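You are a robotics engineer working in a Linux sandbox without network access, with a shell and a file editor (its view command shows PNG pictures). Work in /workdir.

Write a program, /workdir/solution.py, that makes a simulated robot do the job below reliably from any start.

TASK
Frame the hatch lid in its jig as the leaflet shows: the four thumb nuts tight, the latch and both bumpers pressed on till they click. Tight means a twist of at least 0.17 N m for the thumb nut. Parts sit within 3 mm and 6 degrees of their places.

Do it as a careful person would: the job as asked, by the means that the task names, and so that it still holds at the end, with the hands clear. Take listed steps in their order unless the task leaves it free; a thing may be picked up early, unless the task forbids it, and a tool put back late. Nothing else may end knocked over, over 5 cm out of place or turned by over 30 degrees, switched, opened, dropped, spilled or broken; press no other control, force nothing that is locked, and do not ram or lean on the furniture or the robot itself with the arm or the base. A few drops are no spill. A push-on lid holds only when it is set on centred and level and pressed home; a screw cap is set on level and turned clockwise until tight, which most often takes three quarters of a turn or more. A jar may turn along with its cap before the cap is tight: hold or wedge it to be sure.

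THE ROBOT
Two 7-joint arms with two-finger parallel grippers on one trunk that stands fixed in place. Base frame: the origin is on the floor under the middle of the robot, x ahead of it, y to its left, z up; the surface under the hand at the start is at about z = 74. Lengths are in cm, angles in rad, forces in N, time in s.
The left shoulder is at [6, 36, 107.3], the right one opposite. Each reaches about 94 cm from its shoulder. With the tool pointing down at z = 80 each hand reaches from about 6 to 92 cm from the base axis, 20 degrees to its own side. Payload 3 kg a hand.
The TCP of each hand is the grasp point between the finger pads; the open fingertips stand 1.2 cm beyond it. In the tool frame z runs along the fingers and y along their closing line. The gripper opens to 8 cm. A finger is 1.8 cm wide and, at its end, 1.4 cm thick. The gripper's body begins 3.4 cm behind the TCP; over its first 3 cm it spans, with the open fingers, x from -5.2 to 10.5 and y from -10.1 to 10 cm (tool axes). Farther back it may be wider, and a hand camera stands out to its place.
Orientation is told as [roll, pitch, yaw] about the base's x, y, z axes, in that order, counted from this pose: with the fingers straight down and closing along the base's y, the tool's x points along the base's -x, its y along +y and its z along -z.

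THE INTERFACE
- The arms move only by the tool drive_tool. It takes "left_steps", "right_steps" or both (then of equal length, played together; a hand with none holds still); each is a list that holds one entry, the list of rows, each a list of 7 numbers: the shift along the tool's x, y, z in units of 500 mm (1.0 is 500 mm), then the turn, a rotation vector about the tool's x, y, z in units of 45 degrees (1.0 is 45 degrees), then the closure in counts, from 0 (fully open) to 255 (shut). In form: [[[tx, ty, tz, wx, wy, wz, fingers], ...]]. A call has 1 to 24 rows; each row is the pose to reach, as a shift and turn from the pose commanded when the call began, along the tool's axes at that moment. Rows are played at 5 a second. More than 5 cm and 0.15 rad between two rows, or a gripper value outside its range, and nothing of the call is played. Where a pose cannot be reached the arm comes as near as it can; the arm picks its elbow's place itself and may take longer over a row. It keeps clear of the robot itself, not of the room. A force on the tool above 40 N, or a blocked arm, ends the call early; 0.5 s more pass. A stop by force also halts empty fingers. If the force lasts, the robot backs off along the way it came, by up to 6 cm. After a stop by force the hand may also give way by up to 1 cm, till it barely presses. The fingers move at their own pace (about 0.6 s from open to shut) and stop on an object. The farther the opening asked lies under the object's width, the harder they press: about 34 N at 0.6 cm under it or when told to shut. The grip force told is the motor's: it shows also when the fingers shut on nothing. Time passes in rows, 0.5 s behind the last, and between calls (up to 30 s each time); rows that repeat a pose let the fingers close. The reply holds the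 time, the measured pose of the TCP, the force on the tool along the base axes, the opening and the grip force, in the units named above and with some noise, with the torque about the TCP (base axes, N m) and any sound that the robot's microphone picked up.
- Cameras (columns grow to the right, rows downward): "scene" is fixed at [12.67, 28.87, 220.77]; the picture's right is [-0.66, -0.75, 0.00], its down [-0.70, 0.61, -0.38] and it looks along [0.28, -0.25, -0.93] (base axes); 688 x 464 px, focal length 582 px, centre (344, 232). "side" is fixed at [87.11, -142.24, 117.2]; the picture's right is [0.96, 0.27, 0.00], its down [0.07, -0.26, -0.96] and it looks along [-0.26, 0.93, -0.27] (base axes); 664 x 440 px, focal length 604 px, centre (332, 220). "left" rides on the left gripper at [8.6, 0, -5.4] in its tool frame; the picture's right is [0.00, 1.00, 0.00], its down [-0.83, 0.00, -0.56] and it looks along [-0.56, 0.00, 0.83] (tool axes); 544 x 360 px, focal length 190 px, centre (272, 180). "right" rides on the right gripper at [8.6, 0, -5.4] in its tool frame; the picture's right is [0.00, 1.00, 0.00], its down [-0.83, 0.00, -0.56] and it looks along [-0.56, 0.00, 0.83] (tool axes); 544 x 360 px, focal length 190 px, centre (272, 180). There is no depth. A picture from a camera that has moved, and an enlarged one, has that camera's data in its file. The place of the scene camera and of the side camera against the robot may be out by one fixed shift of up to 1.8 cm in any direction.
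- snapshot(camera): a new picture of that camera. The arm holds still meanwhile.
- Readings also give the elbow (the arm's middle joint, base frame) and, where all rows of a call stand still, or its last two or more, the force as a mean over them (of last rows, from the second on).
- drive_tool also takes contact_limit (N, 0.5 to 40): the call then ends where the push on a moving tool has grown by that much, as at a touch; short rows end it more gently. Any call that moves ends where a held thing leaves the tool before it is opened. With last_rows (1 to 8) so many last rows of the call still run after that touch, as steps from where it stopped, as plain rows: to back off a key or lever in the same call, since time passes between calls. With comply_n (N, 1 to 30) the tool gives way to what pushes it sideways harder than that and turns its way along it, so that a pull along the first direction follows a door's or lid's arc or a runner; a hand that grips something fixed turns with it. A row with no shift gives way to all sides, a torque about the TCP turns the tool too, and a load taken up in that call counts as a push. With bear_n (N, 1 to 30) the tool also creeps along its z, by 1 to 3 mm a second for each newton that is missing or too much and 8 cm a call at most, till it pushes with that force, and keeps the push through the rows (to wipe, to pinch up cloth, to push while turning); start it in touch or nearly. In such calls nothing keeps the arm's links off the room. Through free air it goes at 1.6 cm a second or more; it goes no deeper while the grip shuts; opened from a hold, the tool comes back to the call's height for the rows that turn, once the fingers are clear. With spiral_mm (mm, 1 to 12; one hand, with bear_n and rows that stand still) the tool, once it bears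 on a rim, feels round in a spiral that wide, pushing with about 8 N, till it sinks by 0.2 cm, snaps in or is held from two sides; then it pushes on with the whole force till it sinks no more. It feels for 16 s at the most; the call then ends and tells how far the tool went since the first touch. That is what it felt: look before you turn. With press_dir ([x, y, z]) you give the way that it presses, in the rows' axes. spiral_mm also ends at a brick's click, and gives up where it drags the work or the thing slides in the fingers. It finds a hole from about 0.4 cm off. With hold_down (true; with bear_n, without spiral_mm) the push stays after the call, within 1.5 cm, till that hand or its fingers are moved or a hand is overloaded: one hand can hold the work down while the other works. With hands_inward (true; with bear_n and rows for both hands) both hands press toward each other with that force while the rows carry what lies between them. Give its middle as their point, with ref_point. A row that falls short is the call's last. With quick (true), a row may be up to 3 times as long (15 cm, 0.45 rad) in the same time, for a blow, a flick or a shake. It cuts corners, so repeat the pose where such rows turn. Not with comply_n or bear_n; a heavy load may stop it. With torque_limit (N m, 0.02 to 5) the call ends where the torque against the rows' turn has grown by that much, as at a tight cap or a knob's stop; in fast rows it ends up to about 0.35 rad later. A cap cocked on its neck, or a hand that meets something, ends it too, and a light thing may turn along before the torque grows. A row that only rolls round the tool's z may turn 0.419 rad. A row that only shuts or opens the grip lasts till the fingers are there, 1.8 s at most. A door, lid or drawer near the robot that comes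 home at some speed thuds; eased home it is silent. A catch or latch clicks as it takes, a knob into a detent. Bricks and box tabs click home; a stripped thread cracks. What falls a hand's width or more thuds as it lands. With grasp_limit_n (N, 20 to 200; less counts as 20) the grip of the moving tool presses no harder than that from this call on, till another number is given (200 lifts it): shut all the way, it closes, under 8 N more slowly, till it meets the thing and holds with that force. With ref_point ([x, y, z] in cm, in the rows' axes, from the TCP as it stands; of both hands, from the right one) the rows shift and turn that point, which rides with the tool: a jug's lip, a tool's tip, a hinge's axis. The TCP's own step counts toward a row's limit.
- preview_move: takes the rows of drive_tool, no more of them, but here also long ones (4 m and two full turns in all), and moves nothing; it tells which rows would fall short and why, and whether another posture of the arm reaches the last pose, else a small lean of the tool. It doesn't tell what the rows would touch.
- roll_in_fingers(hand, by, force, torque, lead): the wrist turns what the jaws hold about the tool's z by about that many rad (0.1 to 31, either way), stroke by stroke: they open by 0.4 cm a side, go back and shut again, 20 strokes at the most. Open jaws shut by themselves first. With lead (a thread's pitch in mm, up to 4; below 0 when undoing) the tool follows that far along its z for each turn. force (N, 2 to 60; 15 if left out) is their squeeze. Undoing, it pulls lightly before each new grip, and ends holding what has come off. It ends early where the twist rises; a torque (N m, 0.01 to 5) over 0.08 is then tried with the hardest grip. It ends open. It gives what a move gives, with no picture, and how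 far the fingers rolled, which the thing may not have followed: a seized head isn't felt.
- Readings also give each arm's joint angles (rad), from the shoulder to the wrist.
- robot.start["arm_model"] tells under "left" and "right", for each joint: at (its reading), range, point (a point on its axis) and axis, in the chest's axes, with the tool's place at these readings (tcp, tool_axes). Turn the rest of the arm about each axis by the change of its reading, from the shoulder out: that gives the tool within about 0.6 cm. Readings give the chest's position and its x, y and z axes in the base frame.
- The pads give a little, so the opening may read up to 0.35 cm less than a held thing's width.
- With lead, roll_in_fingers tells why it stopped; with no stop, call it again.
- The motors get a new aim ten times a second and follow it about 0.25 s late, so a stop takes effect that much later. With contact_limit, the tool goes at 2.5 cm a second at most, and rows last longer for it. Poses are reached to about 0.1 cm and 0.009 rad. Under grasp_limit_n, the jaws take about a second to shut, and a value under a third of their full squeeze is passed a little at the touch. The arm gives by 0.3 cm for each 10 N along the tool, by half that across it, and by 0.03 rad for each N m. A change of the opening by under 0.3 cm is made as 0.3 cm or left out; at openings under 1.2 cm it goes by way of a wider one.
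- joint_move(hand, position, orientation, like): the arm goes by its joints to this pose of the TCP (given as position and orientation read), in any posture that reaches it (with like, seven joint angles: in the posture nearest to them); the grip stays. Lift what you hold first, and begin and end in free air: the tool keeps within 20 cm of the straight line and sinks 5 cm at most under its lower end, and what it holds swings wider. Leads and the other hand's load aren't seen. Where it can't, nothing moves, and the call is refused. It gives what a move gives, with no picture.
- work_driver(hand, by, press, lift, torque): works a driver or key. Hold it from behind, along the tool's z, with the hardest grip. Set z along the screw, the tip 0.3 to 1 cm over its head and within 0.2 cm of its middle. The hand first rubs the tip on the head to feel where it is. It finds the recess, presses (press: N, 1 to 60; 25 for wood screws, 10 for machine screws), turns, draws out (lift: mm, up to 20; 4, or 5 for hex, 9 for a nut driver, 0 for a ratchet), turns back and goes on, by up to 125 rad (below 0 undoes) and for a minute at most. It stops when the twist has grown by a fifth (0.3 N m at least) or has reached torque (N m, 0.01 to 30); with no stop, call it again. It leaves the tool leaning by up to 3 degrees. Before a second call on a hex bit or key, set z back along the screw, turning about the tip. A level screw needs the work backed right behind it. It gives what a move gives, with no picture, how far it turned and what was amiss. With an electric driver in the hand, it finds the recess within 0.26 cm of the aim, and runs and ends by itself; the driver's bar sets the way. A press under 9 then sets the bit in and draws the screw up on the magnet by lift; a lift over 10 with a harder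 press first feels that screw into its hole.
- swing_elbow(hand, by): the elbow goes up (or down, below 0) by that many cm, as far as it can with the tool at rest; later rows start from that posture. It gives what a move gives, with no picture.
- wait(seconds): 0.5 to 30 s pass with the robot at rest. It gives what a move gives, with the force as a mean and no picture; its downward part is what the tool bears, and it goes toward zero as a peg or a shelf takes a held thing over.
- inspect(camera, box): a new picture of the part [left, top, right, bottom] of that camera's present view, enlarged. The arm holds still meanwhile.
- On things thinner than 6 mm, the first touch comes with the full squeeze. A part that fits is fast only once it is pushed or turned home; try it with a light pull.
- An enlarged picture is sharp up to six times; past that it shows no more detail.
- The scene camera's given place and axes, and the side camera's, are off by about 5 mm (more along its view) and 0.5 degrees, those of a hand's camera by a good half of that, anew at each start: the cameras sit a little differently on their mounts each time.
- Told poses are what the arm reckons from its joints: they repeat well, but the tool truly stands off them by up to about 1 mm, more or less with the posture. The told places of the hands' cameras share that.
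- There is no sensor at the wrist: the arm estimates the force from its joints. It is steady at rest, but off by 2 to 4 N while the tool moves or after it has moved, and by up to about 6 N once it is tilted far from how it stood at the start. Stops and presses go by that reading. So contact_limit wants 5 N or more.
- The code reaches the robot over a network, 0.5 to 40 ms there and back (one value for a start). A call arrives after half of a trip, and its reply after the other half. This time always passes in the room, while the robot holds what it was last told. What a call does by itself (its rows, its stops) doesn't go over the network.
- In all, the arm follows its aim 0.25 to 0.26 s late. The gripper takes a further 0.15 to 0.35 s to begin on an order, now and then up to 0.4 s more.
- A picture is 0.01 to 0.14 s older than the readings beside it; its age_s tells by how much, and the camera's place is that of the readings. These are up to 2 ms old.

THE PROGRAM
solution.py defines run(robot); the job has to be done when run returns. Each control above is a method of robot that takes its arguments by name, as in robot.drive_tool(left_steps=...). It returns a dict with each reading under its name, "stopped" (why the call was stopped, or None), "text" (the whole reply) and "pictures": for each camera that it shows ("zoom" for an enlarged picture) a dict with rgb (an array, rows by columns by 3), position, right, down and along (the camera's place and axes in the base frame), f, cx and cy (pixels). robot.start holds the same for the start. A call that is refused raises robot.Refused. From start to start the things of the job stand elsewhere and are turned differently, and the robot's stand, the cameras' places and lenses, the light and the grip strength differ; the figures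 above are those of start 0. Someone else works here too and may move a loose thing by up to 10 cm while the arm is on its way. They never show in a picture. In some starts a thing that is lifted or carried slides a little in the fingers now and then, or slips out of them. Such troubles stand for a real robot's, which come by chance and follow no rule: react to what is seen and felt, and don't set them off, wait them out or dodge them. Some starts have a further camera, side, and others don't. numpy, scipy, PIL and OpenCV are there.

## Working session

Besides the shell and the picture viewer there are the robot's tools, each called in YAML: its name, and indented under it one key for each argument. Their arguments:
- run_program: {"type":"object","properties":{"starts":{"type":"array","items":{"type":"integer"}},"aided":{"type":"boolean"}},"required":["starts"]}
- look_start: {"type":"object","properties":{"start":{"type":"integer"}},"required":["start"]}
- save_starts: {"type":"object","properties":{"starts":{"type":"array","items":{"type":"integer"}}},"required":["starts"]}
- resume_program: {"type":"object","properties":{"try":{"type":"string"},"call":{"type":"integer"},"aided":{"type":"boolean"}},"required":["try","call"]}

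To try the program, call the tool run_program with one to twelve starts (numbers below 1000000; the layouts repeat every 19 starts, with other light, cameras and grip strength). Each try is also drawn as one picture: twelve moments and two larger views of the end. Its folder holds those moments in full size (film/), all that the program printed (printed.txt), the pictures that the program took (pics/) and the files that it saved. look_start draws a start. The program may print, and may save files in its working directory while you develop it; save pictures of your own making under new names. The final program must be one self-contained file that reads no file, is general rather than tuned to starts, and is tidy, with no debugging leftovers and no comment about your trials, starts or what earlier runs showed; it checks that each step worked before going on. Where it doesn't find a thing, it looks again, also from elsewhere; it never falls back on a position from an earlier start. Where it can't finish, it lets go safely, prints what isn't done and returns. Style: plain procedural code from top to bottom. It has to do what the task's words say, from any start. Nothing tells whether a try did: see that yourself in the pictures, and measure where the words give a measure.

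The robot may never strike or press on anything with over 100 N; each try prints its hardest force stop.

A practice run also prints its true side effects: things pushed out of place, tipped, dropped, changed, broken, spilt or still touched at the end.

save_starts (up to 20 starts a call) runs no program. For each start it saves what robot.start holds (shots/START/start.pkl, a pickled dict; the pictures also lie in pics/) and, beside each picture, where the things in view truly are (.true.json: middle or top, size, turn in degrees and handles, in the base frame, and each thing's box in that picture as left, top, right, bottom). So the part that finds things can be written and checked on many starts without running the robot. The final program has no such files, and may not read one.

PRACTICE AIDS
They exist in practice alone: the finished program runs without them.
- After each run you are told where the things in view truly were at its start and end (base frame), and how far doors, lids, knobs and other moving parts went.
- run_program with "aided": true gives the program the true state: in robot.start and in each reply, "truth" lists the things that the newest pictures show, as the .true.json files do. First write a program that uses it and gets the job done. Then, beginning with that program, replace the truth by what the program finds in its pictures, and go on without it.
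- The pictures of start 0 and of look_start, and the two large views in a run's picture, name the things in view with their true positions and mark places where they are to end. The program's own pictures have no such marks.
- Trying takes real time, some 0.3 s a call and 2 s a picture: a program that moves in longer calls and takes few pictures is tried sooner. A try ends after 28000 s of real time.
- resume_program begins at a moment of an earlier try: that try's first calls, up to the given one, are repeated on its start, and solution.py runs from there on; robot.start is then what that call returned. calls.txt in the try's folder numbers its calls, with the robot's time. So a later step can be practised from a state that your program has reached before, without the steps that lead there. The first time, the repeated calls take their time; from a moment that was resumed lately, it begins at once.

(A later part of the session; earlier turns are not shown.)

run_program:
  starts: [58,59,60,62,63,64,67,68,69,70,71,72]

```text
start 58: the program ran to its end; ended at 1094 s after 882 calls; force stops 0; side effects: none; picture: runs/022_start58/film.png
truly, at the start (base frame, cm): drilled corner bracket middle [61.5, 47.1, 74.6], turned 122.0 degrees; drilled corner bracket middle [57.7, 29.0, 74.6], turned -85.0 degrees; drilled corner bracket middle [85.9, 39.3, 74.6], turned -43.0 degrees; drilled corner bracket middle [75.9, 17.2, 74.6], turned -5.0 degrees; long frame tube middle [72.6, -21.7, 74.6], turned -169.0 degrees; short frame tube middle [42.8, 28.0, 74.6], turned -166.0 degrees; cross rib middle [61.1, -23.3, 74.6], turned 80.0 degrees; corner gusset middle [73.9, 56.9, 74.6], turned -88.0 degrees; long frame tube middle [76.9, 3.7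, 74.6], turned 71.0 degrees; short frame tube middle [42.8, 50.7, 74.6], turned -178.0 degrees; cross rib middle [82.6, -32.3, 74.6], turned -124.0 degrees; corner gusset middle [74.9, 29.8, 74.6], turned 161.0 degrees; lid hinge middle [43.4, 7.4, 75.3], turned -98.0 degrees; slam latch middle [42.8, -38.6, 75.4], turned 9.0 degrees; thumb nut middle [37.4, 3.2, 74.9], turned 11.0 degrees; thumb nut middle [55.4, -26.8, 74.9], turned 59.0 degrees
truly, at the end (base frame, cm): drilled corner bracket middle [67.5, -5.5, 75.5], turned 90.0 degrees; drilled corner bracket middle [54.5, 15.6, 75.5], turned -91.0 degrees; drilled corner bracket middle [54.5, -5.5, 75.5], turned -1.0 degrees; drilled corner bracket middle [67.6, 15.5, 75.5], turned 180.0 degrees; long frame tube middle [69.9, 5.1, 75.5], turned -90.0 degrees; short frame tube middle [61.0, 18.0, 75.5], turned 0.0 degrees; cross rib middle [61.0, 0.6, 75.5], turned 0.0 degrees; corner gusset middle [54.6, 15.4, 76.8], turned -91.0 degrees; long frame tube middle [52.1, 5.0, 75.5], turned 90.0 degrees; short frame tube middle [61.0, -7.8, 75.5], turned 0.0 degrees; cross rib middle [61.0, 9.5, 75.5], turned 180.0 degrees; corner gusset middle [54.6, -5.3, 76.8], turned -1.0 degrees; lid hinge middle [70.1, 5.0, 77.5], turned -90.0 degrees; slam latch middle [54.3, 5.1, 76.4], turned -90.0 degrees; thumb nut middle [52.2, 18.0, 77.3], turned -32.0 degrees; thumb nut middle [69.9, -7.9, 77.3], turned 34.0 degrees
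0 left

start 59: the program ran to its end; ended at 1268 s after 985 calls; force stops 0; side effects: none; picture: runs/022_start59/film.png
truly, at the start (base frame, cm): drilled corner bracket middle [58.3, 45.4, 74.6], turned 83.0 degrees; drilled corner bracket middle [72.7, 25.7, 74.6], turned 91.0 degrees; drilled corner bracket middle [67.8, 35.3, 74.6], turned -163.0 degrees; drilled corner bracket middle [76.9, 51.4, 74.6], turned 159.0 degrees; long frame tube middle [75.7, -19.2, 74.6], turned 0.0 degrees; short frame tube middle [57.1, 27.9, 74.6], turned -178.0 degrees; cross rib middle [89.4, -18.9, 74.6], turned -81.0 degrees; corner gusset middle [56.9, 35.1, 74.6], turned 147.0 degrees; long frame tube middle [64.0, -27.3, 74.6], turned -178.0 degrees; short frame tube middle [56.8, 21.4, 74.6], turned -120.0 degrees; cross rib middle [70.0, -33.0, 74.6], turned 15.0 degrees; corner gusset middle [82.9, 36.0, 74.6], turned 148.0 degrees; lid hinge middle [48.4, 1.0, 75.3], turned 88.0 degrees; slam latch middle [62.2, -15.8, 75.4], turned 19.0 degrees; thumb nut middle [90.7, -32.4, 74.9], turned 142.0 degrees; thumb nut middle [57.4, 2.8, 74.9], turned -172.0 degrees
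truly, at the end (base frame, cm): drilled corner bracket middle [77.5, 15.5, 75.5], turned 180.0 degrees; drilled corner bracket middle [64.5, -5.6, 75.5], turned 0.0 degrees; drilled corner bracket middle [64.4, 15.5, 75.5], turned -90.0 degrees; drilled corner bracket middle [77.5, -5.6, 75.5], turned 90.0 degrees; long frame tube middle [62.1, 4.9, 75.5], turned 90.0 degrees; short frame tube middle [71.0, 17.9, 75.5], turned -180.0 degrees; cross rib middle [71.0, 9.5, 75.5], turned 180.0 degrees; corner gusset middle [64.6, 15.4, 76.8], turned -90.0 degrees; long frame tube middle [79.9, 5.0, 75.5], turned -90.0 degrees; short frame tube middle [71.0, -7.9, 75.5], turned 180.0 degrees; cross rib middle [71.0, 0.4, 75.5], turned 0.0 degrees; corner gusset middle [64.6, -5.4, 76.8], turned 0.0 degrees; lid hinge middle [80.1, 5.0, 77.5], turned -90.0 degrees; slam latch middle [64.3, 5.0, 76.4], turned -90.0 degrees; thumb nut middle [79.9, 17.8, 77.3], turned 69.0 degrees; thumb nut middle [62.1, 17.8, 77.3], turned 143.0 degrees
0 left

start 60: the program ran to its end; ended at 1104 s after 880 calls; force stops 0; side effects: none; picture: runs/022_start60/film.png
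truly, at the start (base frame, cm): drilled corner bracket middle [50.7, 30.8, 74.6], turned -78.0 degrees; drilled corner bracket middle [82.1, 33.9, 74.6], turned -133.0 degrees; drilled corner bracket middle [60.2, 40.8, 74.6], turned 88.0 degrees; drilled corner bracket middle [68.3, 47.4, 74.6], turned -3.0 degrees; long frame tube middle [64.4, -11.6, 74.6], turned 20.0 degrees; short frame tube middle [60.8, 28.4, 74.6], turned -35.0 degrees; cross rib middle [60.1, -34.1, 74.6], turned 20.0 degrees; corner gusset middle [71.0, 36.0, 74.6], turned 4.0 degrees; long frame tube middle [82.4, 10.3, 74.6], turned 111.0 degrees; short frame tube middle [84.4, 23.3, 74.6], turned 118.0 degrees; cross rib middle [79.5, -33.3, 74.6], turned 154.0 degrees; corner gusset middle [76.6, 59.6, 74.6], turned -156.0 degrees; lid hinge middle [48.6, 11.5, 75.3], turned -79.0 degrees; slam latch middle [64.9, -24.5, 75.4], turned -47.0 degrees; thumb nut middle [69.5, -45.1, 74.9], turned 95.0 degrees; thumb nut middle [49.7, -23.4, 74.9], turned -131.0 degrees
truly, at the end (base frame, cm): drilled corner bracket middle [72.5, 20.6, 75.5], turned 180.0 degrees; drilled corner bracket middle [59.4, -0.5, 75.5], turned 0.0 degrees; drilled corner bracket middle [72.5, -0.5, 75.5], turned 89.0 degrees; drilled corner bracket middle [59.4, 20.7, 75.5], turned -90.0 degrees; long frame tube middle [74.9, 10.1, 75.5], turned 90.0 degrees; short frame tube middle [66.0, 22.9, 75.5], turned 0.0 degrees; cross rib middle [66.0, 14.6, 75.5], turned 0.0 degrees; corner gusset middle [59.6, 20.5, 76.8], turned -90.0 degrees; long frame tube middle [57.1, 10.0, 75.5], turned 90.0 degrees; short frame tube middle [66.0, -2.8, 75.5], turned 0.0 degrees; cross rib middle [66.0, 5.6, 75.5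], turned 0.0 degrees; corner gusset middle [59.6, -0.3, 76.8], turned 0.0 degrees; lid hinge middle [75.1, 10.1, 77.5], turned -90.0 degrees; slam latch middle [59.2, 10.1, 76.4], turned -90.0 degrees; thumb nut middle [57.1, 23.0, 77.3], turned 66.0 degrees; thumb nut middle [74.9, 22.9, 77.3], turned -159.0 degrees
0 left

start 62: the program ran to its end; ended at 1101 s after 880 calls; force stops 0; side effects: none; picture: runs/022_start62/film.png
truly, at the start (base frame, cm): drilled corner bracket middle [59.4, 45.0, 74.6], turned 51.0 degrees; drilled corner bracket middle [75.1, 20.6, 74.6], turned 133.0 degrees; drilled corner bracket middle [81.9, 36.0, 74.6], turned -1.0 degrees; drilled corner bracket middle [47.0, 32.2, 74.6], turned 16.0 degrees; long frame tube middle [70.7, -19.8, 74.6], turned -9.0 degrees; short frame tube middle [61.3, 35.6, 74.6], turned -127.0 degrees; cross rib middle [83.1, -7.8, 74.6], turned 74.0 degrees; corner gusset middle [48.9, 21.2, 74.6], turned 172.0 degrees; long frame tube middle [49.3, -24.0, 74.6], turned 48.0 degrees; short frame tube middle [60.6, 23.4, 74.6], turned -75.0 degrees; cross rib middle [74.7, -46.9, 74.6], turned -154.0 degrees; corner gusset middle [71.7, 33.2, 74.6], turned 59.0 degrees; lid hinge middle [47.3, -0.4, 75.3], turned -88.0 degrees; slam latch middle [60.9, -39.9, 75.4], turned -126.0 degrees; thumb nut middle [79.3, -30.2, 74.9], turned -152.0 degrees; thumb nut middle [52.0, 2.0, 74.9], turned 1.0 degrees
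truly, at the end (base frame, cm): drilled corner bracket middle [59.4, 10.6, 75.5], turned -90.0 degrees; drilled corner bracket middle [72.6, 10.6, 75.5], turned 180.0 degrees; drilled corner bracket middle [72.6, -10.4, 75.5], turned 90.0 degrees; drilled corner bracket middle [59.5, -10.5, 75.5], turned 0.0 degrees; long frame tube middle [57.1, 0.1, 75.5], turned -90.0 degrees; short frame tube middle [66.1, -12.8, 75.5], turned -180.0 degrees; cross rib middle [66.1, 4.6, 75.5], turned 0.0 degrees; corner gusset middle [59.7, -10.3, 76.8], turned 0.0 degrees; long frame tube middle [75.0, 0.1, 75.5], turned 90.0 degrees; short frame tube middle [66.0, 13.0, 75.5], turned -180.0 degrees; cross rib middle [66.1, -4.4, 75.5], turned -180.0 degrees; corner gusset middle [59.7, 10.5, 76.8], turned -90.0 degrees; lid hinge middle [75.2, 0.1, 77.5], turned -90.0 degrees; slam latch middle [59.3, 0.0, 76.4], turned -90.0 degrees; thumb nut middle [57.1, 12.9, 77.3], turned -177.0 degrees; thumb nut middle [74.9, 13.0, 77.3], turned -24.0 degrees
0 left

start 63: the program ran to its end; ended at 1156 s after 933 calls; force stops 0; side effects: none; picture: runs/022_start63/film.png
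truly, at the start (base frame, cm): drilled corner bracket middle [53.3, 30.1, 74.6], turned 3.0 degrees; drilled corner bracket middle [37.0, 39.0, 74.6], turned -7.0 degrees; drilled corner bracket middle [75.1, 38.2, 74.6], turned 66.0 degrees; drilled corner bracket middle [63.3, 34.4, 74.6], turned -30.0 degrees; long frame tube middle [64.7, 2.0, 74.6], turned 81.0 degrees; short frame tube middle [32.6, 29.3, 74.6], turned 162.0 degrees; cross rib middle [38.3, -42.3, 74.6], turned 36.0 degrees; corner gusset middle [39.1, 57.5, 74.6], turned 101.0 degrees; long frame tube middle [63.9, -18.2, 74.6], turned 144.0 degrees; short frame tube middle [31.0, 16.9, 74.6], turned -130.0 degrees; cross rib middle [55.1, -29.9, 74.6], turned -3.0 degrees; corner gusset middle [54.2, 46.4, 74.6], turned 153.0 degrees; lid hinge middle [32.9, -8.5, 75.3], turned 103.0 degrees; slam latch middle [50.9, -35.8, 75.4], turned -110.0 degrees; thumb nut middle [36.5, -32.6, 74.9], turned 12.0 degrees; thumb nut middle [47.5, -13.6, 74.9], turned -4.0 degrees
truly, at the end (base frame, cm): drilled corner bracket middle [44.5, 15.6, 75.5], turned -90.0 degrees; drilled corner bracket middle [57.5, -5.6, 75.5], turned 89.0 degrees; drilled corner bracket middle [44.4, -5.4, 75.5], turned 0.0 degrees; drilled corner bracket middle [57.6, 15.5, 75.5], turned 180.0 degrees; long frame tube middle [59.9, 4.9, 75.5], turned 90.0 degrees; short frame tube middle [50.9, -7.8, 75.5], turned 179.0 degrees; cross rib middle [51.1, 9.6, 75.5], turned -1.0 degrees; corner gusset middle [44.7, 15.5, 76.8], turned -90.0 degrees; long frame tube middle [42.1, 5.1, 75.5], turned 89.0 degrees; short frame tube middle [51.1, 17.9, 75.5], turned -1.0 degrees; cross rib middle [51.0, 0.6, 75.5], turned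 180.0 degrees; corner gusset middle [44.5, -5.3, 76.8], turned 0.0 degrees; lid hinge middle [60.2, 4.9, 77.5], turned -90.0 degrees; slam latch middle [44.3, 5.1, 76.4], turned -90.0 degrees; thumb nut middle [42.2, 18.0, 77.3], turned 11.0 degrees; thumb nut middle [59.9, -7.9, 77.3], turned 128.0 degrees
0 left

start 64: the program ran to its end; ended at 1488 s after 1149 calls; force stops 0; side effects: none; picture: runs/022_start64/film.png
truly, at the start (base frame, cm): drilled corner bracket middle [74.2, 26.6, 74.6], turned 41.0 degrees; drilled corner bracket middle [65.5, 54.0, 74.6], turned -60.0 degrees; drilled corner bracket middle [83.8, 21.0, 74.6], turned -13.0 degrees; drilled corner bracket middle [80.9, 43.5, 74.6], turned -57.0 degrees; long frame tube middle [72.7, -21.8, 74.6], turned -5.0 degrees; short frame tube middle [83.8, 8.0, 74.6], turned 79.0 degrees; cross rib middle [87.0, -39.9, 74.6], turned 61.0 degrees; corner gusset middle [60.6, 33.7, 74.6], turned 147.0 degrees; long frame tube middle [74.9, -27.9, 74.6], turned -173.0 degrees; short frame tube middle [49.4, 24.8, 74.6], turned 2.0 degrees; cross rib middle [58.7, -40.0, 74.6], turned -79.0 degrees; corner gusset middle [49.7, 39.5, 74.6], turned -77.0 degrees; lid hinge middle [47.7, 4.4, 75.3], turned 90.0 degrees; slam latch middle [77.9, -35.5, 75.4], turned 169.0 degrees; thumb nut middle [65.0, -33.7, 74.9], turned -92.0 degrees; thumb nut middle [46.9, -34.1, 74.9], turned -102.0 degrees
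truly, at the end (base frame, cm): drilled corner bracket middle [72.6, 10.5, 75.5], turned -180.0 degrees; drilled corner bracket middle [72.6, -10.6, 75.5], turned 90.0 degrees; drilled corner bracket middle [59.6, -10.7, 75.5], turned 0.0 degrees; drilled corner bracket middle [59.5, 10.5, 75.5], turned -90.0 degrees; long frame tube middle [75.0, 0.0, 75.5], turned -89.0 degrees; short frame tube middle [66.2, -13.0, 75.5], turned 0.0 degrees; cross rib middle [66.1, 4.5, 75.5], turned 0.0 degrees; corner gusset middle [59.7, -10.5, 76.8], turned 0.0 degrees; long frame tube middle [57.1, -0.1, 75.5], turned -90.0 degrees; short frame tube middle [66.0, 12.8, 75.5], turned 0.0 degrees; cross rib middle [66.1, -4.5, 75.5], turned -180.0 degrees; corner gusset middle [59.6, 10.3, 76.8], turned -90.0 degrees; lid hinge middle [75.2, 0.0, 77.5], turned -90.0 degrees; slam latch middle [59.3, -0.1, 76.4], turned -90.0 degrees; thumb nut middle [57.2, -13.0, 77.3], turned -53.0 degrees; thumb nut middle [75.0, -12.9, 77.3], turned -149.0 degrees
0 left

start 67: the program ran to its end; ended at 1234 s after 1020 calls; force stops 0; side effects: none; picture: runs/022_start67/film.png
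truly, at the start (base frame, cm): drilled corner bracket middle [56.1, 40.3, 74.6], turned 174.0 degrees; drilled corner bracket middle [83.7, 9.2, 74.6], turned -149.0 degrees; drilled corner bracket middle [54.6, 19.8, 74.6], turned -14.0 degrees; drilled corner bracket middle [69.6, 17.9, 74.6], turned -9.0 degrees; long frame tube middle [76.7, -27.1, 74.6], turned -154.0 degrees; short frame tube middle [54.5, 29.8, 74.6], turned 35.0 degrees; cross rib middle [68.1, -37.0, 74.6], turned 9.0 degrees; corner gusset middle [64.7, 35.7, 74.6], turned 2.0 degrees; long frame tube middle [83.9, -48.8, 74.6], turned 56.0 degrees; short frame tube middle [79.6, 20.2, 74.6], turned 93.0 degrees; cross rib middle [50.1, -46.1, 74.6], turned -93.0 degrees; corner gusset middle [76.8, 38.7, 74.6], turned 134.0 degrees; lid hinge middle [48.0, -16.3, 75.3], turned 72.0 degrees; slam latch middle [82.8, -35.8, 75.4], turned 140.0 degrees; thumb nut middle [80.3, -10.5, 74.9], turned -80.0 degrees; thumb nut middle [58.4, -46.7, 74.9], turned 177.0 degrees
truly, at the end (base frame, cm): drilled corner bracket middle [72.6, 5.6, 75.5], turned -180.0 degrees; drilled corner bracket middle [72.5, -15.4, 75.5], turned 90.0 degrees; drilled corner bracket middle [59.5, 5.7, 75.5], turned -89.0 degrees; drilled corner bracket middle [59.5, -15.5, 75.5], turned 0.0 degrees; long frame tube middle [75.0, -4.9, 75.5], turned -90.0 degrees; short frame tube middle [66.0, 8.0, 75.5], turned 180.0 degrees; cross rib middle [66.1, -0.4, 75.5], turned 0.0 degrees; corner gusset middle [59.6, 5.5, 76.8], turned -90.0 degrees; long frame tube middle [57.2, -4.9, 75.5], turned 90.0 degrees; short frame tube middle [66.1, -17.8, 75.5], turned -180.0 degrees; cross rib middle [66.0, -9.4,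 75.5], turned 180.0 degrees; corner gusset middle [59.7, -15.4, 76.8], turned 0.0 degrees; lid hinge middle [75.2, -4.9, 77.5], turned -90.0 degrees; slam latch middle [59.3, -4.9, 76.4], turned -90.0 degrees; thumb nut middle [74.9, 8.0, 77.3], turned -148.0 degrees; thumb nut middle [57.1, -17.8, 77.3], turned -154.0 degrees
0 left

start 68: the program ran to its end; ended at 1150 s after 909 calls; force stops 0; side effects: none; picture: runs/022_start68/film.png
truly, at the start (base frame, cm): drilled corner bracket middle [74.8, 47.1, 74.6], turned 5.0 degrees; drilled corner bracket middle [43.4, 54.6, 74.6], turned 85.0 degrees; drilled corner bracket middle [54.0, 28.2, 74.6], turned -107.0 degrees; drilled corner bracket middle [35.1, 32.0, 74.6], turned 119.0 degrees; long frame tube middle [70.0, 1.9, 74.6], turned -73.0 degrees; short frame tube middle [69.1, 27.8, 74.6], turned -3.0 degrees; cross rib middle [68.0, -26.1, 74.6], turned 3.0 degrees; corner gusset middle [39.4, 42.4, 74.6], turned -65.0 degrees; long frame tube middle [31.5, -25.2, 74.6], turned 92.0 degrees; short frame tube middle [44.5, 31.7, 74.6], turned 61.0 degrees; cross rib middle [45.6, -25.1, 74.6], turned 120.0 degrees; corner gusset middle [57.0, 40.6, 74.6], turned -9.0 degrees; lid hinge middle [35.0, 11.7, 75.3], turned -83.0 degrees; slam latch middle [72.8, -37.8, 75.4], turned 108.0 degrees; thumb nut middle [38.8, -46.0, 74.9], turned -61.0 degrees; thumb nut middle [34.6, -36.0, 74.9], turned 42.0 degrees
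truly, at the end (base frame, cm): drilled corner bracket middle [44.5, -5.5, 75.5], turned 0.0 degrees; drilled corner bracket middle [44.6, 15.6, 75.5], turned -90.0 degrees; drilled corner bracket middle [57.7, 15.6, 75.5], turned 180.0 degrees; drilled corner bracket middle [57.5, -5.5, 75.5], turned 90.0 degrees; long frame tube middle [42.2, 5.0, 75.5], turned -90.0 degrees; short frame tube middle [51.1, 18.0, 75.5], turned 0.0 degrees; cross rib middle [51.1, 9.6, 75.5], turned 180.0 degrees; corner gusset middle [44.7, 15.4, 76.8], turned -90.0 degrees; long frame tube middle [60.0, 5.0, 75.5], turned 90.0 degrees; short frame tube middle [51.0, -7.9, 75.5], turned 0.0 degrees; cross rib middle [51.1, 0.6, 75.5], turned 0.0 degrees; corner gusset middle [44.7, -5.3, 76.8], turned 0.0 degrees; lid hinge middle [60.2, 5.1, 77.5], turned -90.0 degrees; slam latch middle [44.3, 5.1, 76.4], turned -90.0 degrees; thumb nut middle [59.9, -7.9, 77.3], turned -85.0 degrees; thumb nut middle [60.0, 17.9, 77.3], turned -133.0 degrees
0 left

start 69: the program ran to its end; ended at 1031 s after 844 calls; force stops 0; side effects: none; picture: runs/022_start69/film.png
truly, at the start (base frame, cm): drilled corner bracket middle [69.5, 50.0, 74.6], turned 168.0 degrees; drilled corner bracket middle [86.3, 42.0, 74.6], turned -49.0 degrees; drilled corner bracket middle [73.0, 38.4, 74.6], turned 131.0 degrees; drilled corner bracket middle [76.1, 63.5, 74.6], turned 45.0 degrees; long frame tube middle [80.8, 24.4, 74.6], turned -98.0 degrees; short frame tube middle [46.9, 45.5, 74.6], turned -178.0 degrees; cross rib middle [79.5, -13.9, 74.6], turned 92.0 degrees; corner gusset middle [52.6, 37.5, 74.6], turned -83.0 degrees; long frame tube middle [71.5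, -13.7, 74.6], turned -93.0 degrees; short frame tube middle [67.8, 65.2, 74.6], turned 104.0 degrees; cross rib middle [71.2, -1.7, 74.6], turned -178.0 degrees; corner gusset middle [51.9, 57.2, 74.6], turned 139.0 degrees; lid hinge middle [50.3, 2.3, 75.3], turned -97.0 degrees; slam latch middle [78.2, -29.4, 75.4], turned 98.0 degrees; thumb nut middle [51.9, 21.6, 74.9], turned 15.0 degrees; thumb nut middle [62.7, -14.4, 74.9], turned -3.0 degrees
truly, at the end (base frame, cm): drilled corner bracket middle [72.4, 25.6, 75.5], turned -180.0 degrees; drilled corner bracket middle [72.5, 4.5, 75.5], turned 90.0 degrees; drilled corner bracket middle [59.4, 25.5, 75.5], turned -89.0 degrees; drilled corner bracket middle [59.5, 4.4, 75.5], turned 0.0 degrees; long frame tube middle [74.8, 15.1, 75.5], turned -90.0 degrees; short frame tube middle [66.0, 2.1, 75.5], turned 0.0 degrees; cross rib middle [65.9, 19.5, 75.5], turned 0.0 degrees; corner gusset middle [59.6, 4.6, 76.8], turned 0.0 degrees; long frame tube middle [57.0, 14.9, 75.5], turned -90.0 degrees; short frame tube middle [65.9, 28.0, 75.5], turned 0.0 degrees; cross rib middle [66.0, 10.5, 75.5], turned -180.0 degrees; corner gusset middle [59.5, 25.4, 76.8], turned -89.0 degrees; lid hinge middle [75.1, 15.1, 77.5], turned -90.0 degrees; slam latch middle [59.2, 15.0, 76.4], turned -90.0 degrees; thumb nut middle [57.0, 27.9, 77.3], turned 82.0 degrees; thumb nut middle [74.8, 27.9, 77.3], turned -25.0 degrees
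0 left

start 70: the program ran to its end; ended at 1180 s after 908 calls; force stops 0; side effects: none; picture: runs/022_start70/film.png
truly, at the start (base frame, cm): drilled corner bracket middle [76.2, 32.6, 74.6], turned 105.0 degrees; drilled corner bracket middle [71.6, 20.7, 74.6], turned 15.0 degrees; drilled corner bracket middle [53.0, 35.7, 74.6], turned 41.0 degrees; drilled corner bracket middle [87.3, -4.7, 74.6], turned -88.0 degrees; long frame tube middle [61.3, -17.7, 74.6], turned -169.0 degrees; short frame tube middle [89.2, 16.7, 74.6], turned -72.0 degrees; cross rib middle [83.7, -25.4, 74.6], turned 28.0 degrees; corner gusset middle [75.0, 50.1, 74.6], turned 91.0 degrees; long frame tube middle [88.4, -38.9, 74.6], turned -78.0 degrees; short frame tube middle [57.9, 46.3, 74.6], turned -152.0 degrees; cross rib middle [59.6, -34.0, 74.6], turned -153.0 degrees; corner gusset middle [86.1, 41.4, 74.6], turned -152.0 degrees; lid hinge middle [49.8, -9.8, 75.3], turned 86.0 degrees; slam latch middle [80.0, -51.3, 75.4], turned -42.0 degrees; thumb nut middle [57.3, -11.2, 74.9], turned -31.0 degrees; thumb nut middle [66.0, -23.9, 74.9], turned -137.0 degrees
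truly, at the end (base frame, cm): drilled corner bracket middle [64.4, -10.5, 75.5], turned 0.0 degrees; drilled corner bracket middle [64.6, 10.6, 75.5], turned -90.0 degrees; drilled corner bracket middle [77.6, 10.5, 75.5], turned 180.0 degrees; drilled corner bracket middle [77.5, -10.5, 75.5], turned 90.0 degrees; long frame tube middle [62.2, 0.1, 75.5], turned -90.0 degrees; short frame tube middle [71.0, -12.8, 75.5], turned 180.0 degrees; cross rib middle [71.1, 4.5, 75.5], turned 0.0 degrees; corner gusset middle [64.7, 10.5, 76.8], turned -90.0 degrees; long frame tube middle [79.9, 0.1, 75.5], turned 90.0 degrees; short frame tube middle [71.1, 13.0, 75.5], turned -180.0 degrees; cross rib middle [71.0, -4.4, 75.5], turned -1.0 degrees; corner gusset middle [64.6, -10.3, 76.8], turned 0.0 degrees; lid hinge middle [80.2, 0.1, 77.5], turned -90.0 degrees; slam latch middle [64.3, 0.1, 76.4], turned -90.0 degrees; thumb nut middle [62.2, 13.0, 77.3], turned 82.0 degrees; thumb nut middle [62.1, -12.8, 77.3], turned -158.0 degrees
0 left

start 71: the program ran to its end; ended at 1559 s after 1235 calls; force stops 0; side effects: none; picture: runs/022_start71/film.png
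truly, at the start (base frame, cm): drilled corner bracket middle [68.7, 14.8, 74.6], turned -39.0 degrees; drilled corner bracket middle [83.1, 5.6, 74.6], turned -79.0 degrees; drilled corner bracket middle [77.2, 29.3, 74.6], turned 74.0 degrees; drilled corner bracket middle [83.7, 16.5, 74.6], turned 104.0 degrees; long frame tube middle [73.0, -29.5, 74.6], turned 7.0 degrees; short frame tube middle [54.7, 38.1, 74.6], turned -126.0 degrees; cross rib middle [71.2, -57.0, 74.6], turned -153.0 degrees; corner gusset middle [65.5, 39.1, 74.6], turned 85.0 degrees; long frame tube middle [54.6, -32.2, 74.6], turned 172.0 degrees; short frame tube middle [68.3, 28.6, 74.6], turned -135.0 degrees; cross rib middle [72.2, -42.5, 74.6], turned -177.0 degrees; corner gusset middle [79.9, 40.3, 74.6], turned 142.0 degrees; lid hinge middle [50.6, 16.9, 75.3], turned 87.0 degrees; slam latch middle [49.5, -24.2, 75.4], turned -55.0 degrees; thumb nut middle [53.2, -50.7, 74.9], turned 155.0 degrees; thumb nut middle [85.9, -16.1, 74.9], turned 157.0 degrees
truly, at the end (base frame, cm): drilled corner bracket middle [59.3, 5.5, 75.5], turned -90.0 degrees; drilled corner bracket middle [72.6, -15.5, 75.5], turned 90.0 degrees; drilled corner bracket middle [72.4, 5.6, 75.5], turned -180.0 degrees; drilled corner bracket middle [59.4, -15.5, 75.5], turned 0.0 degrees; long frame tube middle [74.9, -5.0, 75.5], turned 90.0 degrees; short frame tube middle [66.0, -17.9, 75.5], turned 0.0 degrees; cross rib middle [66.0, -0.5, 75.5], turned -180.0 degrees; corner gusset middle [59.5, 5.4, 76.8], turned -90.0 degrees; long frame tube middle [57.1, -5.0, 75.5], turned -90.0 degrees; short frame tube middle [65.9, 7.9, 75.5], turned 1.0 degrees; cross rib middle [66.0, -9.5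, 75.5], turned 0.0 degrees; corner gusset middle [59.6, -15.4, 76.8], turned 0.0 degrees; lid hinge middle [75.1, -4.9, 77.5], turned -90.0 degrees; slam latch middle [59.2, -5.0, 76.4], turned -91.0 degrees; thumb nut middle [74.9, -17.9, 77.3], turned -79.0 degrees; thumb nut middle [57.0, 7.9, 77.3], turned 118.0 degrees
0 left

start 72: the program ran to its end; ended at 1268 s after 995 calls; force stops 0; side effects: none; picture: runs/022_start72/film.png
truly, at the start (base frame, cm): drilled corner bracket middle [42.8, 25.4, 74.6], turned 64.0 degrees; drilled corner bracket middle [73.3, 35.9, 74.6], turned 43.0 degrees; drilled corner bracket middle [60.5, 26.0, 74.6], turned -139.0 degrees; drilled corner bracket middle [76.1, 2.7, 74.6], turned -90.0 degrees; long frame tube middle [57.4, -40.6, 74.6], turned 4.0 degrees; short frame tube middle [47.5, 34.6, 74.6], turned -66.0 degrees; cross rib middle [71.5, -25.8, 74.6], turned -16.0 degrees; corner gusset middle [61.1, 50.4, 74.6], turned -57.0 degrees; long frame tube middle [55.7, -29.7, 74.6], turned -106.0 degrees; short frame tube middle [58.5, 39.3, 74.6], turned 117.0 degrees; cross rib middle [47.8, -30.1, 74.6], turned -90.0 degrees; corner gusset middle [71.8, 24.5, 74.6], turned -137.0 degrees; lid hinge middle [45.2, -2.1, 75.3], turned -95.0 degrees; slam latch middle [65.4, -45.9, 75.4], turned 84.0 degrees; thumb nut middle [37.3, 7.5, 74.9], turned -152.0 degrees; thumb nut middle [76.0, -5.7, 74.9], turned 3.0 degrees
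truly, at the end (base frame, cm): drilled corner bracket middle [54.6, -10.6, 75.5], turned 0.0 degrees; drilled corner bracket middle [54.5, 10.6, 75.5], turned -90.0 degrees; drilled corner bracket middle [67.7, 10.5, 75.5], turned 180.0 degrees; drilled corner bracket middle [67.6, -10.5, 75.5], turned 90.0 degrees; long frame tube middle [52.2, 0.1, 75.5], turned 90.0 degrees; short frame tube middle [61.2, -12.9, 75.5], turned -180.0 degrees; cross rib middle [61.1, -4.5, 75.5], turned -180.0 degrees; corner gusset middle [54.7, 10.4, 76.8], turned -90.0 degrees; long frame tube middle [70.1, 0.0, 75.5], turned -90.0 degrees; short frame tube middle [61.1, 13.0, 75.5], turned -180.0 degrees; cross rib middle [61.1, 4.5, 75.5], turned 0.0 degrees; corner gusset middle [54.7, -10.4, 76.8], turned 0.0 degrees; lid hinge middle [70.2, 0.0, 77.5], turned -90.0 degrees; slam latch middle [54.3, 0.0, 76.4], turned -90.0 degrees; thumb nut middle [52.2, 12.9, 77.3], turned 162.0 degrees; thumb nut middle [70.0, -12.9, 77.3], turned 136.0 degrees
0 left
```

```bash
cd /workdir && cp -r src src_v22; for d in runs/022_*; do echo == $d; grep -E "PRINT|PLAN plan_" $d/log.txt | grep -v -E "fitted:|framed|surveyed.*\{\}" | cut -c1-150 | head -24; done
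```

```text
== runs/022_start58
[203 315s] PRINT the short tube slipped out of the fingers
[220 332s] PRINT hunt short tube [55.5, 37.9, 77.2] -> [53.87, 41.08, 73.96, -0.0, 0.0, 2.38] 0.73
== runs/022_start59
[349 435s] PLAN plan_rake rib [89.4, -18.94, 73.97, -0.0, 0.0, 1.72] right (array([ 91.27, -18.66,  75.62,   3.14,  -0.7 ,   0.15]), array([ 82.6, -19
[372 464s] PRINT hunt rib [80.8, -20.2, 74.0] -> [81.04, -20.3, 73.96, -0.02, -0.0, 1.81] 0.77
[901 1964s] PRINT the latch was not seen in its seat
[923 1985s] PRINT hunt latch [65.1, 5.0, 75.1] -> [65.2, 5.08, 74.9, 0.01, -0.01, -0.01] 0.7
== runs/022_start60
== runs/022_start62
[323 415s] PLAN plan_rake rib [83.19, -7.74, 73.85, -0.0, -0.0, 1.29] right (array([ 84.24, -15.14,  75.65,  -3.  ,   0.14,  -2.63]), array([ 80.6, -1
[344 440s] PRINT hunt rib [79.6, -6.7, 73.8] -> [80.53, -6.78, 73.99, -0.0, 0.0, 1.28] 0.84
== runs/022_start63
[422 513s] PRINT the gusset is not where it was
[439 530s] PRINT hunt gusset [42.0, 55.5, 74.0] -> [51.29, 52.48, 73.96, -0.0, 0.01, 1.72] 0.76
[480 580s] PRINT the gusset was not made out in the fingers
[482 586s] PRINT the gusset slipped out of the fingers
[499 603s] PRINT hunt gusset [37.6, 9.3, 77.4] -> [38.18, 9.3, 73.94, 0.0, 0.01, 1.53] 0.79
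== runs/022_start64
[178 298s] PRINT the bracket slipped out of the fingers
[195 317s] PRINT hunt bracket [71.7, -8.7, 77.3] -> [69.66, -6.24, 74.92, 0.0, 0.0, 1.1] 0.83
[627 1075s] PRINT the nut slipped out of the fingers
[644 1088s] PRINT hunt nut [55.9, -24.6, 76.3] -> [52.17, -26.41, 74.08, -0.01, 0.0, -0.0] 0.75
[927 2158s] PRINT the bumper slipped out of the fingers
[944 2171s] PRINT hunt bumper [60.2, -15.5, 78.6] -> [61.6, -23.35, 75.17, 3.12, -0.07, -3.14] 0.49
[988 2229s] PRINT hunt bumper [67.3, -6.4, 74.0] -> [61.24, -3.99, 78.26, -3.03, 0.02, -3.14] 0.32
[1006 2249s] PRINT hunt bumper [67.3, 10.9, 74.0] -> [59.11, 15.68, 74.93, 0.03, 1.51, -1.56] 0.4
[1023 2269s] PRINT hunt bumper [50.3, -6.4, 74.0] -> [56.61, -0.19, 77.43, -3.11, 1.54, 3.14] 0.31
[1041 2288s] PRINT hunt bumper [50.3, 10.9, 74.0] -> [55.68, 14.64, 75.91, -3.04, 1.54, -2.94] 0.31
[1060 2311s] PRINT hunt bumper [84.3, -6.4, 74.0] -> [91.5, -6.65, 76.52, 0.18, 1.52, -3.01] 0.39
[1077 2332s] PRINT hunt bumper [84.3, 10.9, 74.0] -> [72.78, 15.65, 75.06, 0.0, 1.56, -1.55] 0.37
[1093 2350s] PRINT hunt bumper [67.3, -23.8, 74.0] -> [61.82, -24.05, 74.88, 3.05, 1.53, -1.33] 0.77
[1093 2352s] PLAN plan_righting bumper [61.82, -24.05, 74.88, 3.05, 1.53, -1.33] right [61.43, -22.94, 75.62, -3.14, -0.5, -1.23]
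[1120 2384s] PRINT hunt bumper [66.0, -9.1, 75.4] -> [65.96, -9.19, 75.02, 0.01, -0.0, -0.0] 0.75
== runs/022_start67
[115 204s] PRINT the bracket slipped out of the fingers
[132 224s] PRINT hunt bracket [67.5, 15.8, 77.3] -> [68.21, 16.19, 74.0, -0.01, -0.0, -0.52] 0.82
[287 359s] PRINT the long tube slipped out of the fingers
[304 380s] PRINT hunt long tube [80.3, -35.5, 77.6] -> [79.82, -37.86, 76.1, -0.05, -0.28, 1.17] 0.83
[344 412s] PRINT the rib slipped out of the fingers
[361 432s] PRINT hunt rib [68.3, -35.1, 77.2] -> [67.58, -33.63, 74.01, 0.01, 0.0, 0.21] 0.93
[371 443s] PRINT the rib slipped out of the fingers
[388 460s] PRINT hunt rib [67.9, -31.5, 77.3] -> [67.75, -32.73, 73.99, 0.01, 0.0, 0.35] 0.93
[577 602s] PRINT the nut slipped out of the fingers
[594 614s] PRINT hunt nut [59.7, -35.7, 76.1] -> [58.94, -42.53, 74.08, 0.0, 0.02, -0.0] 0.66
[924 1875s] PRINT the latch is not where it was
[941 1891s] PRINT hunt latch [82.1, -36.5, 74.0] -> [82.31, -35.05, 74.06, -0.0, 0.0, -2.18] 0.74
== runs/022_start68
[252 385s] PRINT the long tube slipped out of the fingers
[270 403s] PRINT hunt long tube [70.2, 2.0, 74.9] -> [70.13, 1.95, 73.97, 0.0, 0.0, 1.88] 0.75
[440 528s] PRINT the gusset is not where it was
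[457 544s] PRINT hunt gusset [54.1, 38.4, 74.0] -> [52.39, 31.69, 73.93, -0.01, 0.0, -0.24] 0.79
== runs/022_start69
== runs/022_start70
== runs/022_start71
[140 284s] PRINT the bracket slipped out of the fingers
[157 300s] PRINT hunt bracket [78.1, 4.2, 77.3] -> [80.34, 7.41, 74.03, 0.01, -0.01, -1.4] 0.7
[222 362s] PRINT the short tube slipped out of the fingers
[240 377s] PRINT hunt short tube [63.3, 22.5, 77.2] -> [63.26, 25.5, 74.01, 0.02, 0.01, 2.23] 0.71
[456 543s] PRINT the right hand met something
[476 572s] PRINT hunt hinge [45.0, -4.8, 74.0] -> [45.12, -5.01, 74.03, -0.0, -0.0, 0.01] 0.84
[539 770s] PRINT the hinge did not go on its pins
[559 799s] PRINT hunt hinge [45.0, -4.8, 74.0] -> [45.15, -3.74, 73.94, 0.0, 0.01, 0.0] 0.83
[1053 2299s] PRINT the bumper was not made out in the fingers
[1073 2316s] PRINT hunt bumper [65.7, -50.3, 74.0] -> [65.61, -50.12, 74.16, 0.0, 0.03, -0.0] 0.68
[1105 2363s] PRINT the bumper was not made out in the fingers
[1125 2382s] PRINT hunt bumper [77.9, -23.3, 74.0] -> [77.76, -23.31, 74.09, 0.04, 0.02, 1.18] 0.66
[1132 2392s] PRINT the bumper was not made out in the fingers
[1152 2408s] PRINT hunt bumper [77.9, -23.3, 74.0] -> [77.81, -23.29, 74.11, 0.02, 0.02, 1.18] 0.66
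[1161 2419s] PRINT the bumper was not made out in the fingers
[1181 2437s] PRINT hunt bumper [77.9, -23.3, 74.0] -> [77.73, -23.34, 74.14, -0.0, 0.05, -0.0] 0.63
[1189 2447s] PRINT the bumper was not made out in the fingers
[1209 2463s] PRINT hunt bumper [77.8, -23.3, 74.0] -> [77.77, -23.35, 74.18, -0.03, 0.03, -0.0] 0.64
== runs/022_start72
[134 301s] PRINT the bracket slipped out of the fingers
[153 323s] PRINT hunt bracket [52.0, -12.9, 78.4] -> [51.98, -11.96, 75.85, 0.29, 0.21, 0.08] 0.33
[197 433s] PRINT the bracket did not go on its pins
[219 462s] PRINT hunt bracket [59.1, -6.0, 74.9] -> [59.1, -5.94, 74.94, -0.0, -0.0, -0.79] 0.61
[257 502s] PRINT hunt bracket [60.4, -8.2, 74.0] -> [51.93, -11.6, 75.0, -0.01, 0.02, 0.4] 0.56
[518 689s] PRINT the gusset slipped out of the fingers
[536 709s] PRINT hunt gusset [68.9, 21.6, 77.2] -> [70.39, 23.91, 73.96, -0.0, -0.01, -2.2] 0.89
```

```bash
cd /workdir && cat runs/02[12]_*/log.txt | grep roll_in_fingers | sed 's/.*torque.: 0.25} //' | sed 's/ t [0-9].*//' | sed 's/[0-9]\+\.[0-9]\+/#/g' | sort | uniq -c | sort -rn | cut -c1-260 | head; grep roll_in_fingers runs/022_start64/log.txt | cut -c1-300; for d in runs/022_*; do grep -c roll_in_fingers $d/log.txt; done | tr '\n' ' '
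```

```text
     62 the twist at the wrist rose to the torque asked for {'fingers rolled': #, 'strokes': 2}
      5 the twist at the wrist rose to the torque asked for {'fingers rolled': #, 'strokes': 3}
      1 the twist at the wrist rose to the torque asked for {'fingers rolled': #, 'strokes': 4}
      1 None {'fingers rolled': #, 'strokes': 6}
      1 None {'fingers rolled': #, 'strokes': 4}
[607 1007s] CALL roll_in_fingers {'hand': 'right', 'by': 3.0, 'lead': 1.0, 'force': 30, 'torque': 0.25} None {'fingers rolled': 3.002, 'strokes': 6} t 694.6 [57.03, -12.93, 78.33] F [0.4, -0.4, 0.2] w 3.67
[614 1064s] CALL roll_in_fingers {'hand': 'right', 'by': 3.0, 'lead': 1.0, 'force': 30, 'torque': 0.25} the twist at the wrist rose to the torque asked for {'fingers rolled': 0.384, 'strokes': 2} t 715.2 [57.15, -13.01, 78.26] F [0.9, 0.5, -1.4] w 3.61
[721 1484s] CALL roll_in_fingers {'hand': 'right', 'by': 3.0, 'lead': 1.0, 'force': 30, 'torque': 0.25} the twist at the wrist rose to the torque asked for {'fingers rolled': 0.035, 'strokes': 2} t 876.7 [75.03, -13.19, 78.33] F [1.0, 1.3, -1.3] w 3.61
[802 1816s] CALL roll_in_fingers {'hand': 'right', 'by': 3.0, 'lead': 1.0, 'force': 30, 'torque': 0.25} the twist at the wrist rose to the torque asked for {'fingers rolled': 0.192, 'strokes': 2} t 1013.0 [57.23, 12.79, 78.22] F [1.1, 0.9, 0.0] w 3.72
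[881 2104s] CALL roll_in_fingers {'hand': 'left', 'by': 3.0, 'lead': 1.0, 'force': 30, 'torque': 0.25} the twist at the wrist rose to the torque asked for {'fingers rolled': 0.297, 'strokes': 2} t 1151.9 [75.06, 12.87, 78.08] F [-1.6, -0.7, -1.7] w 3.72
5 4 4 4 4 5 4 4 4 4 4 4 
```

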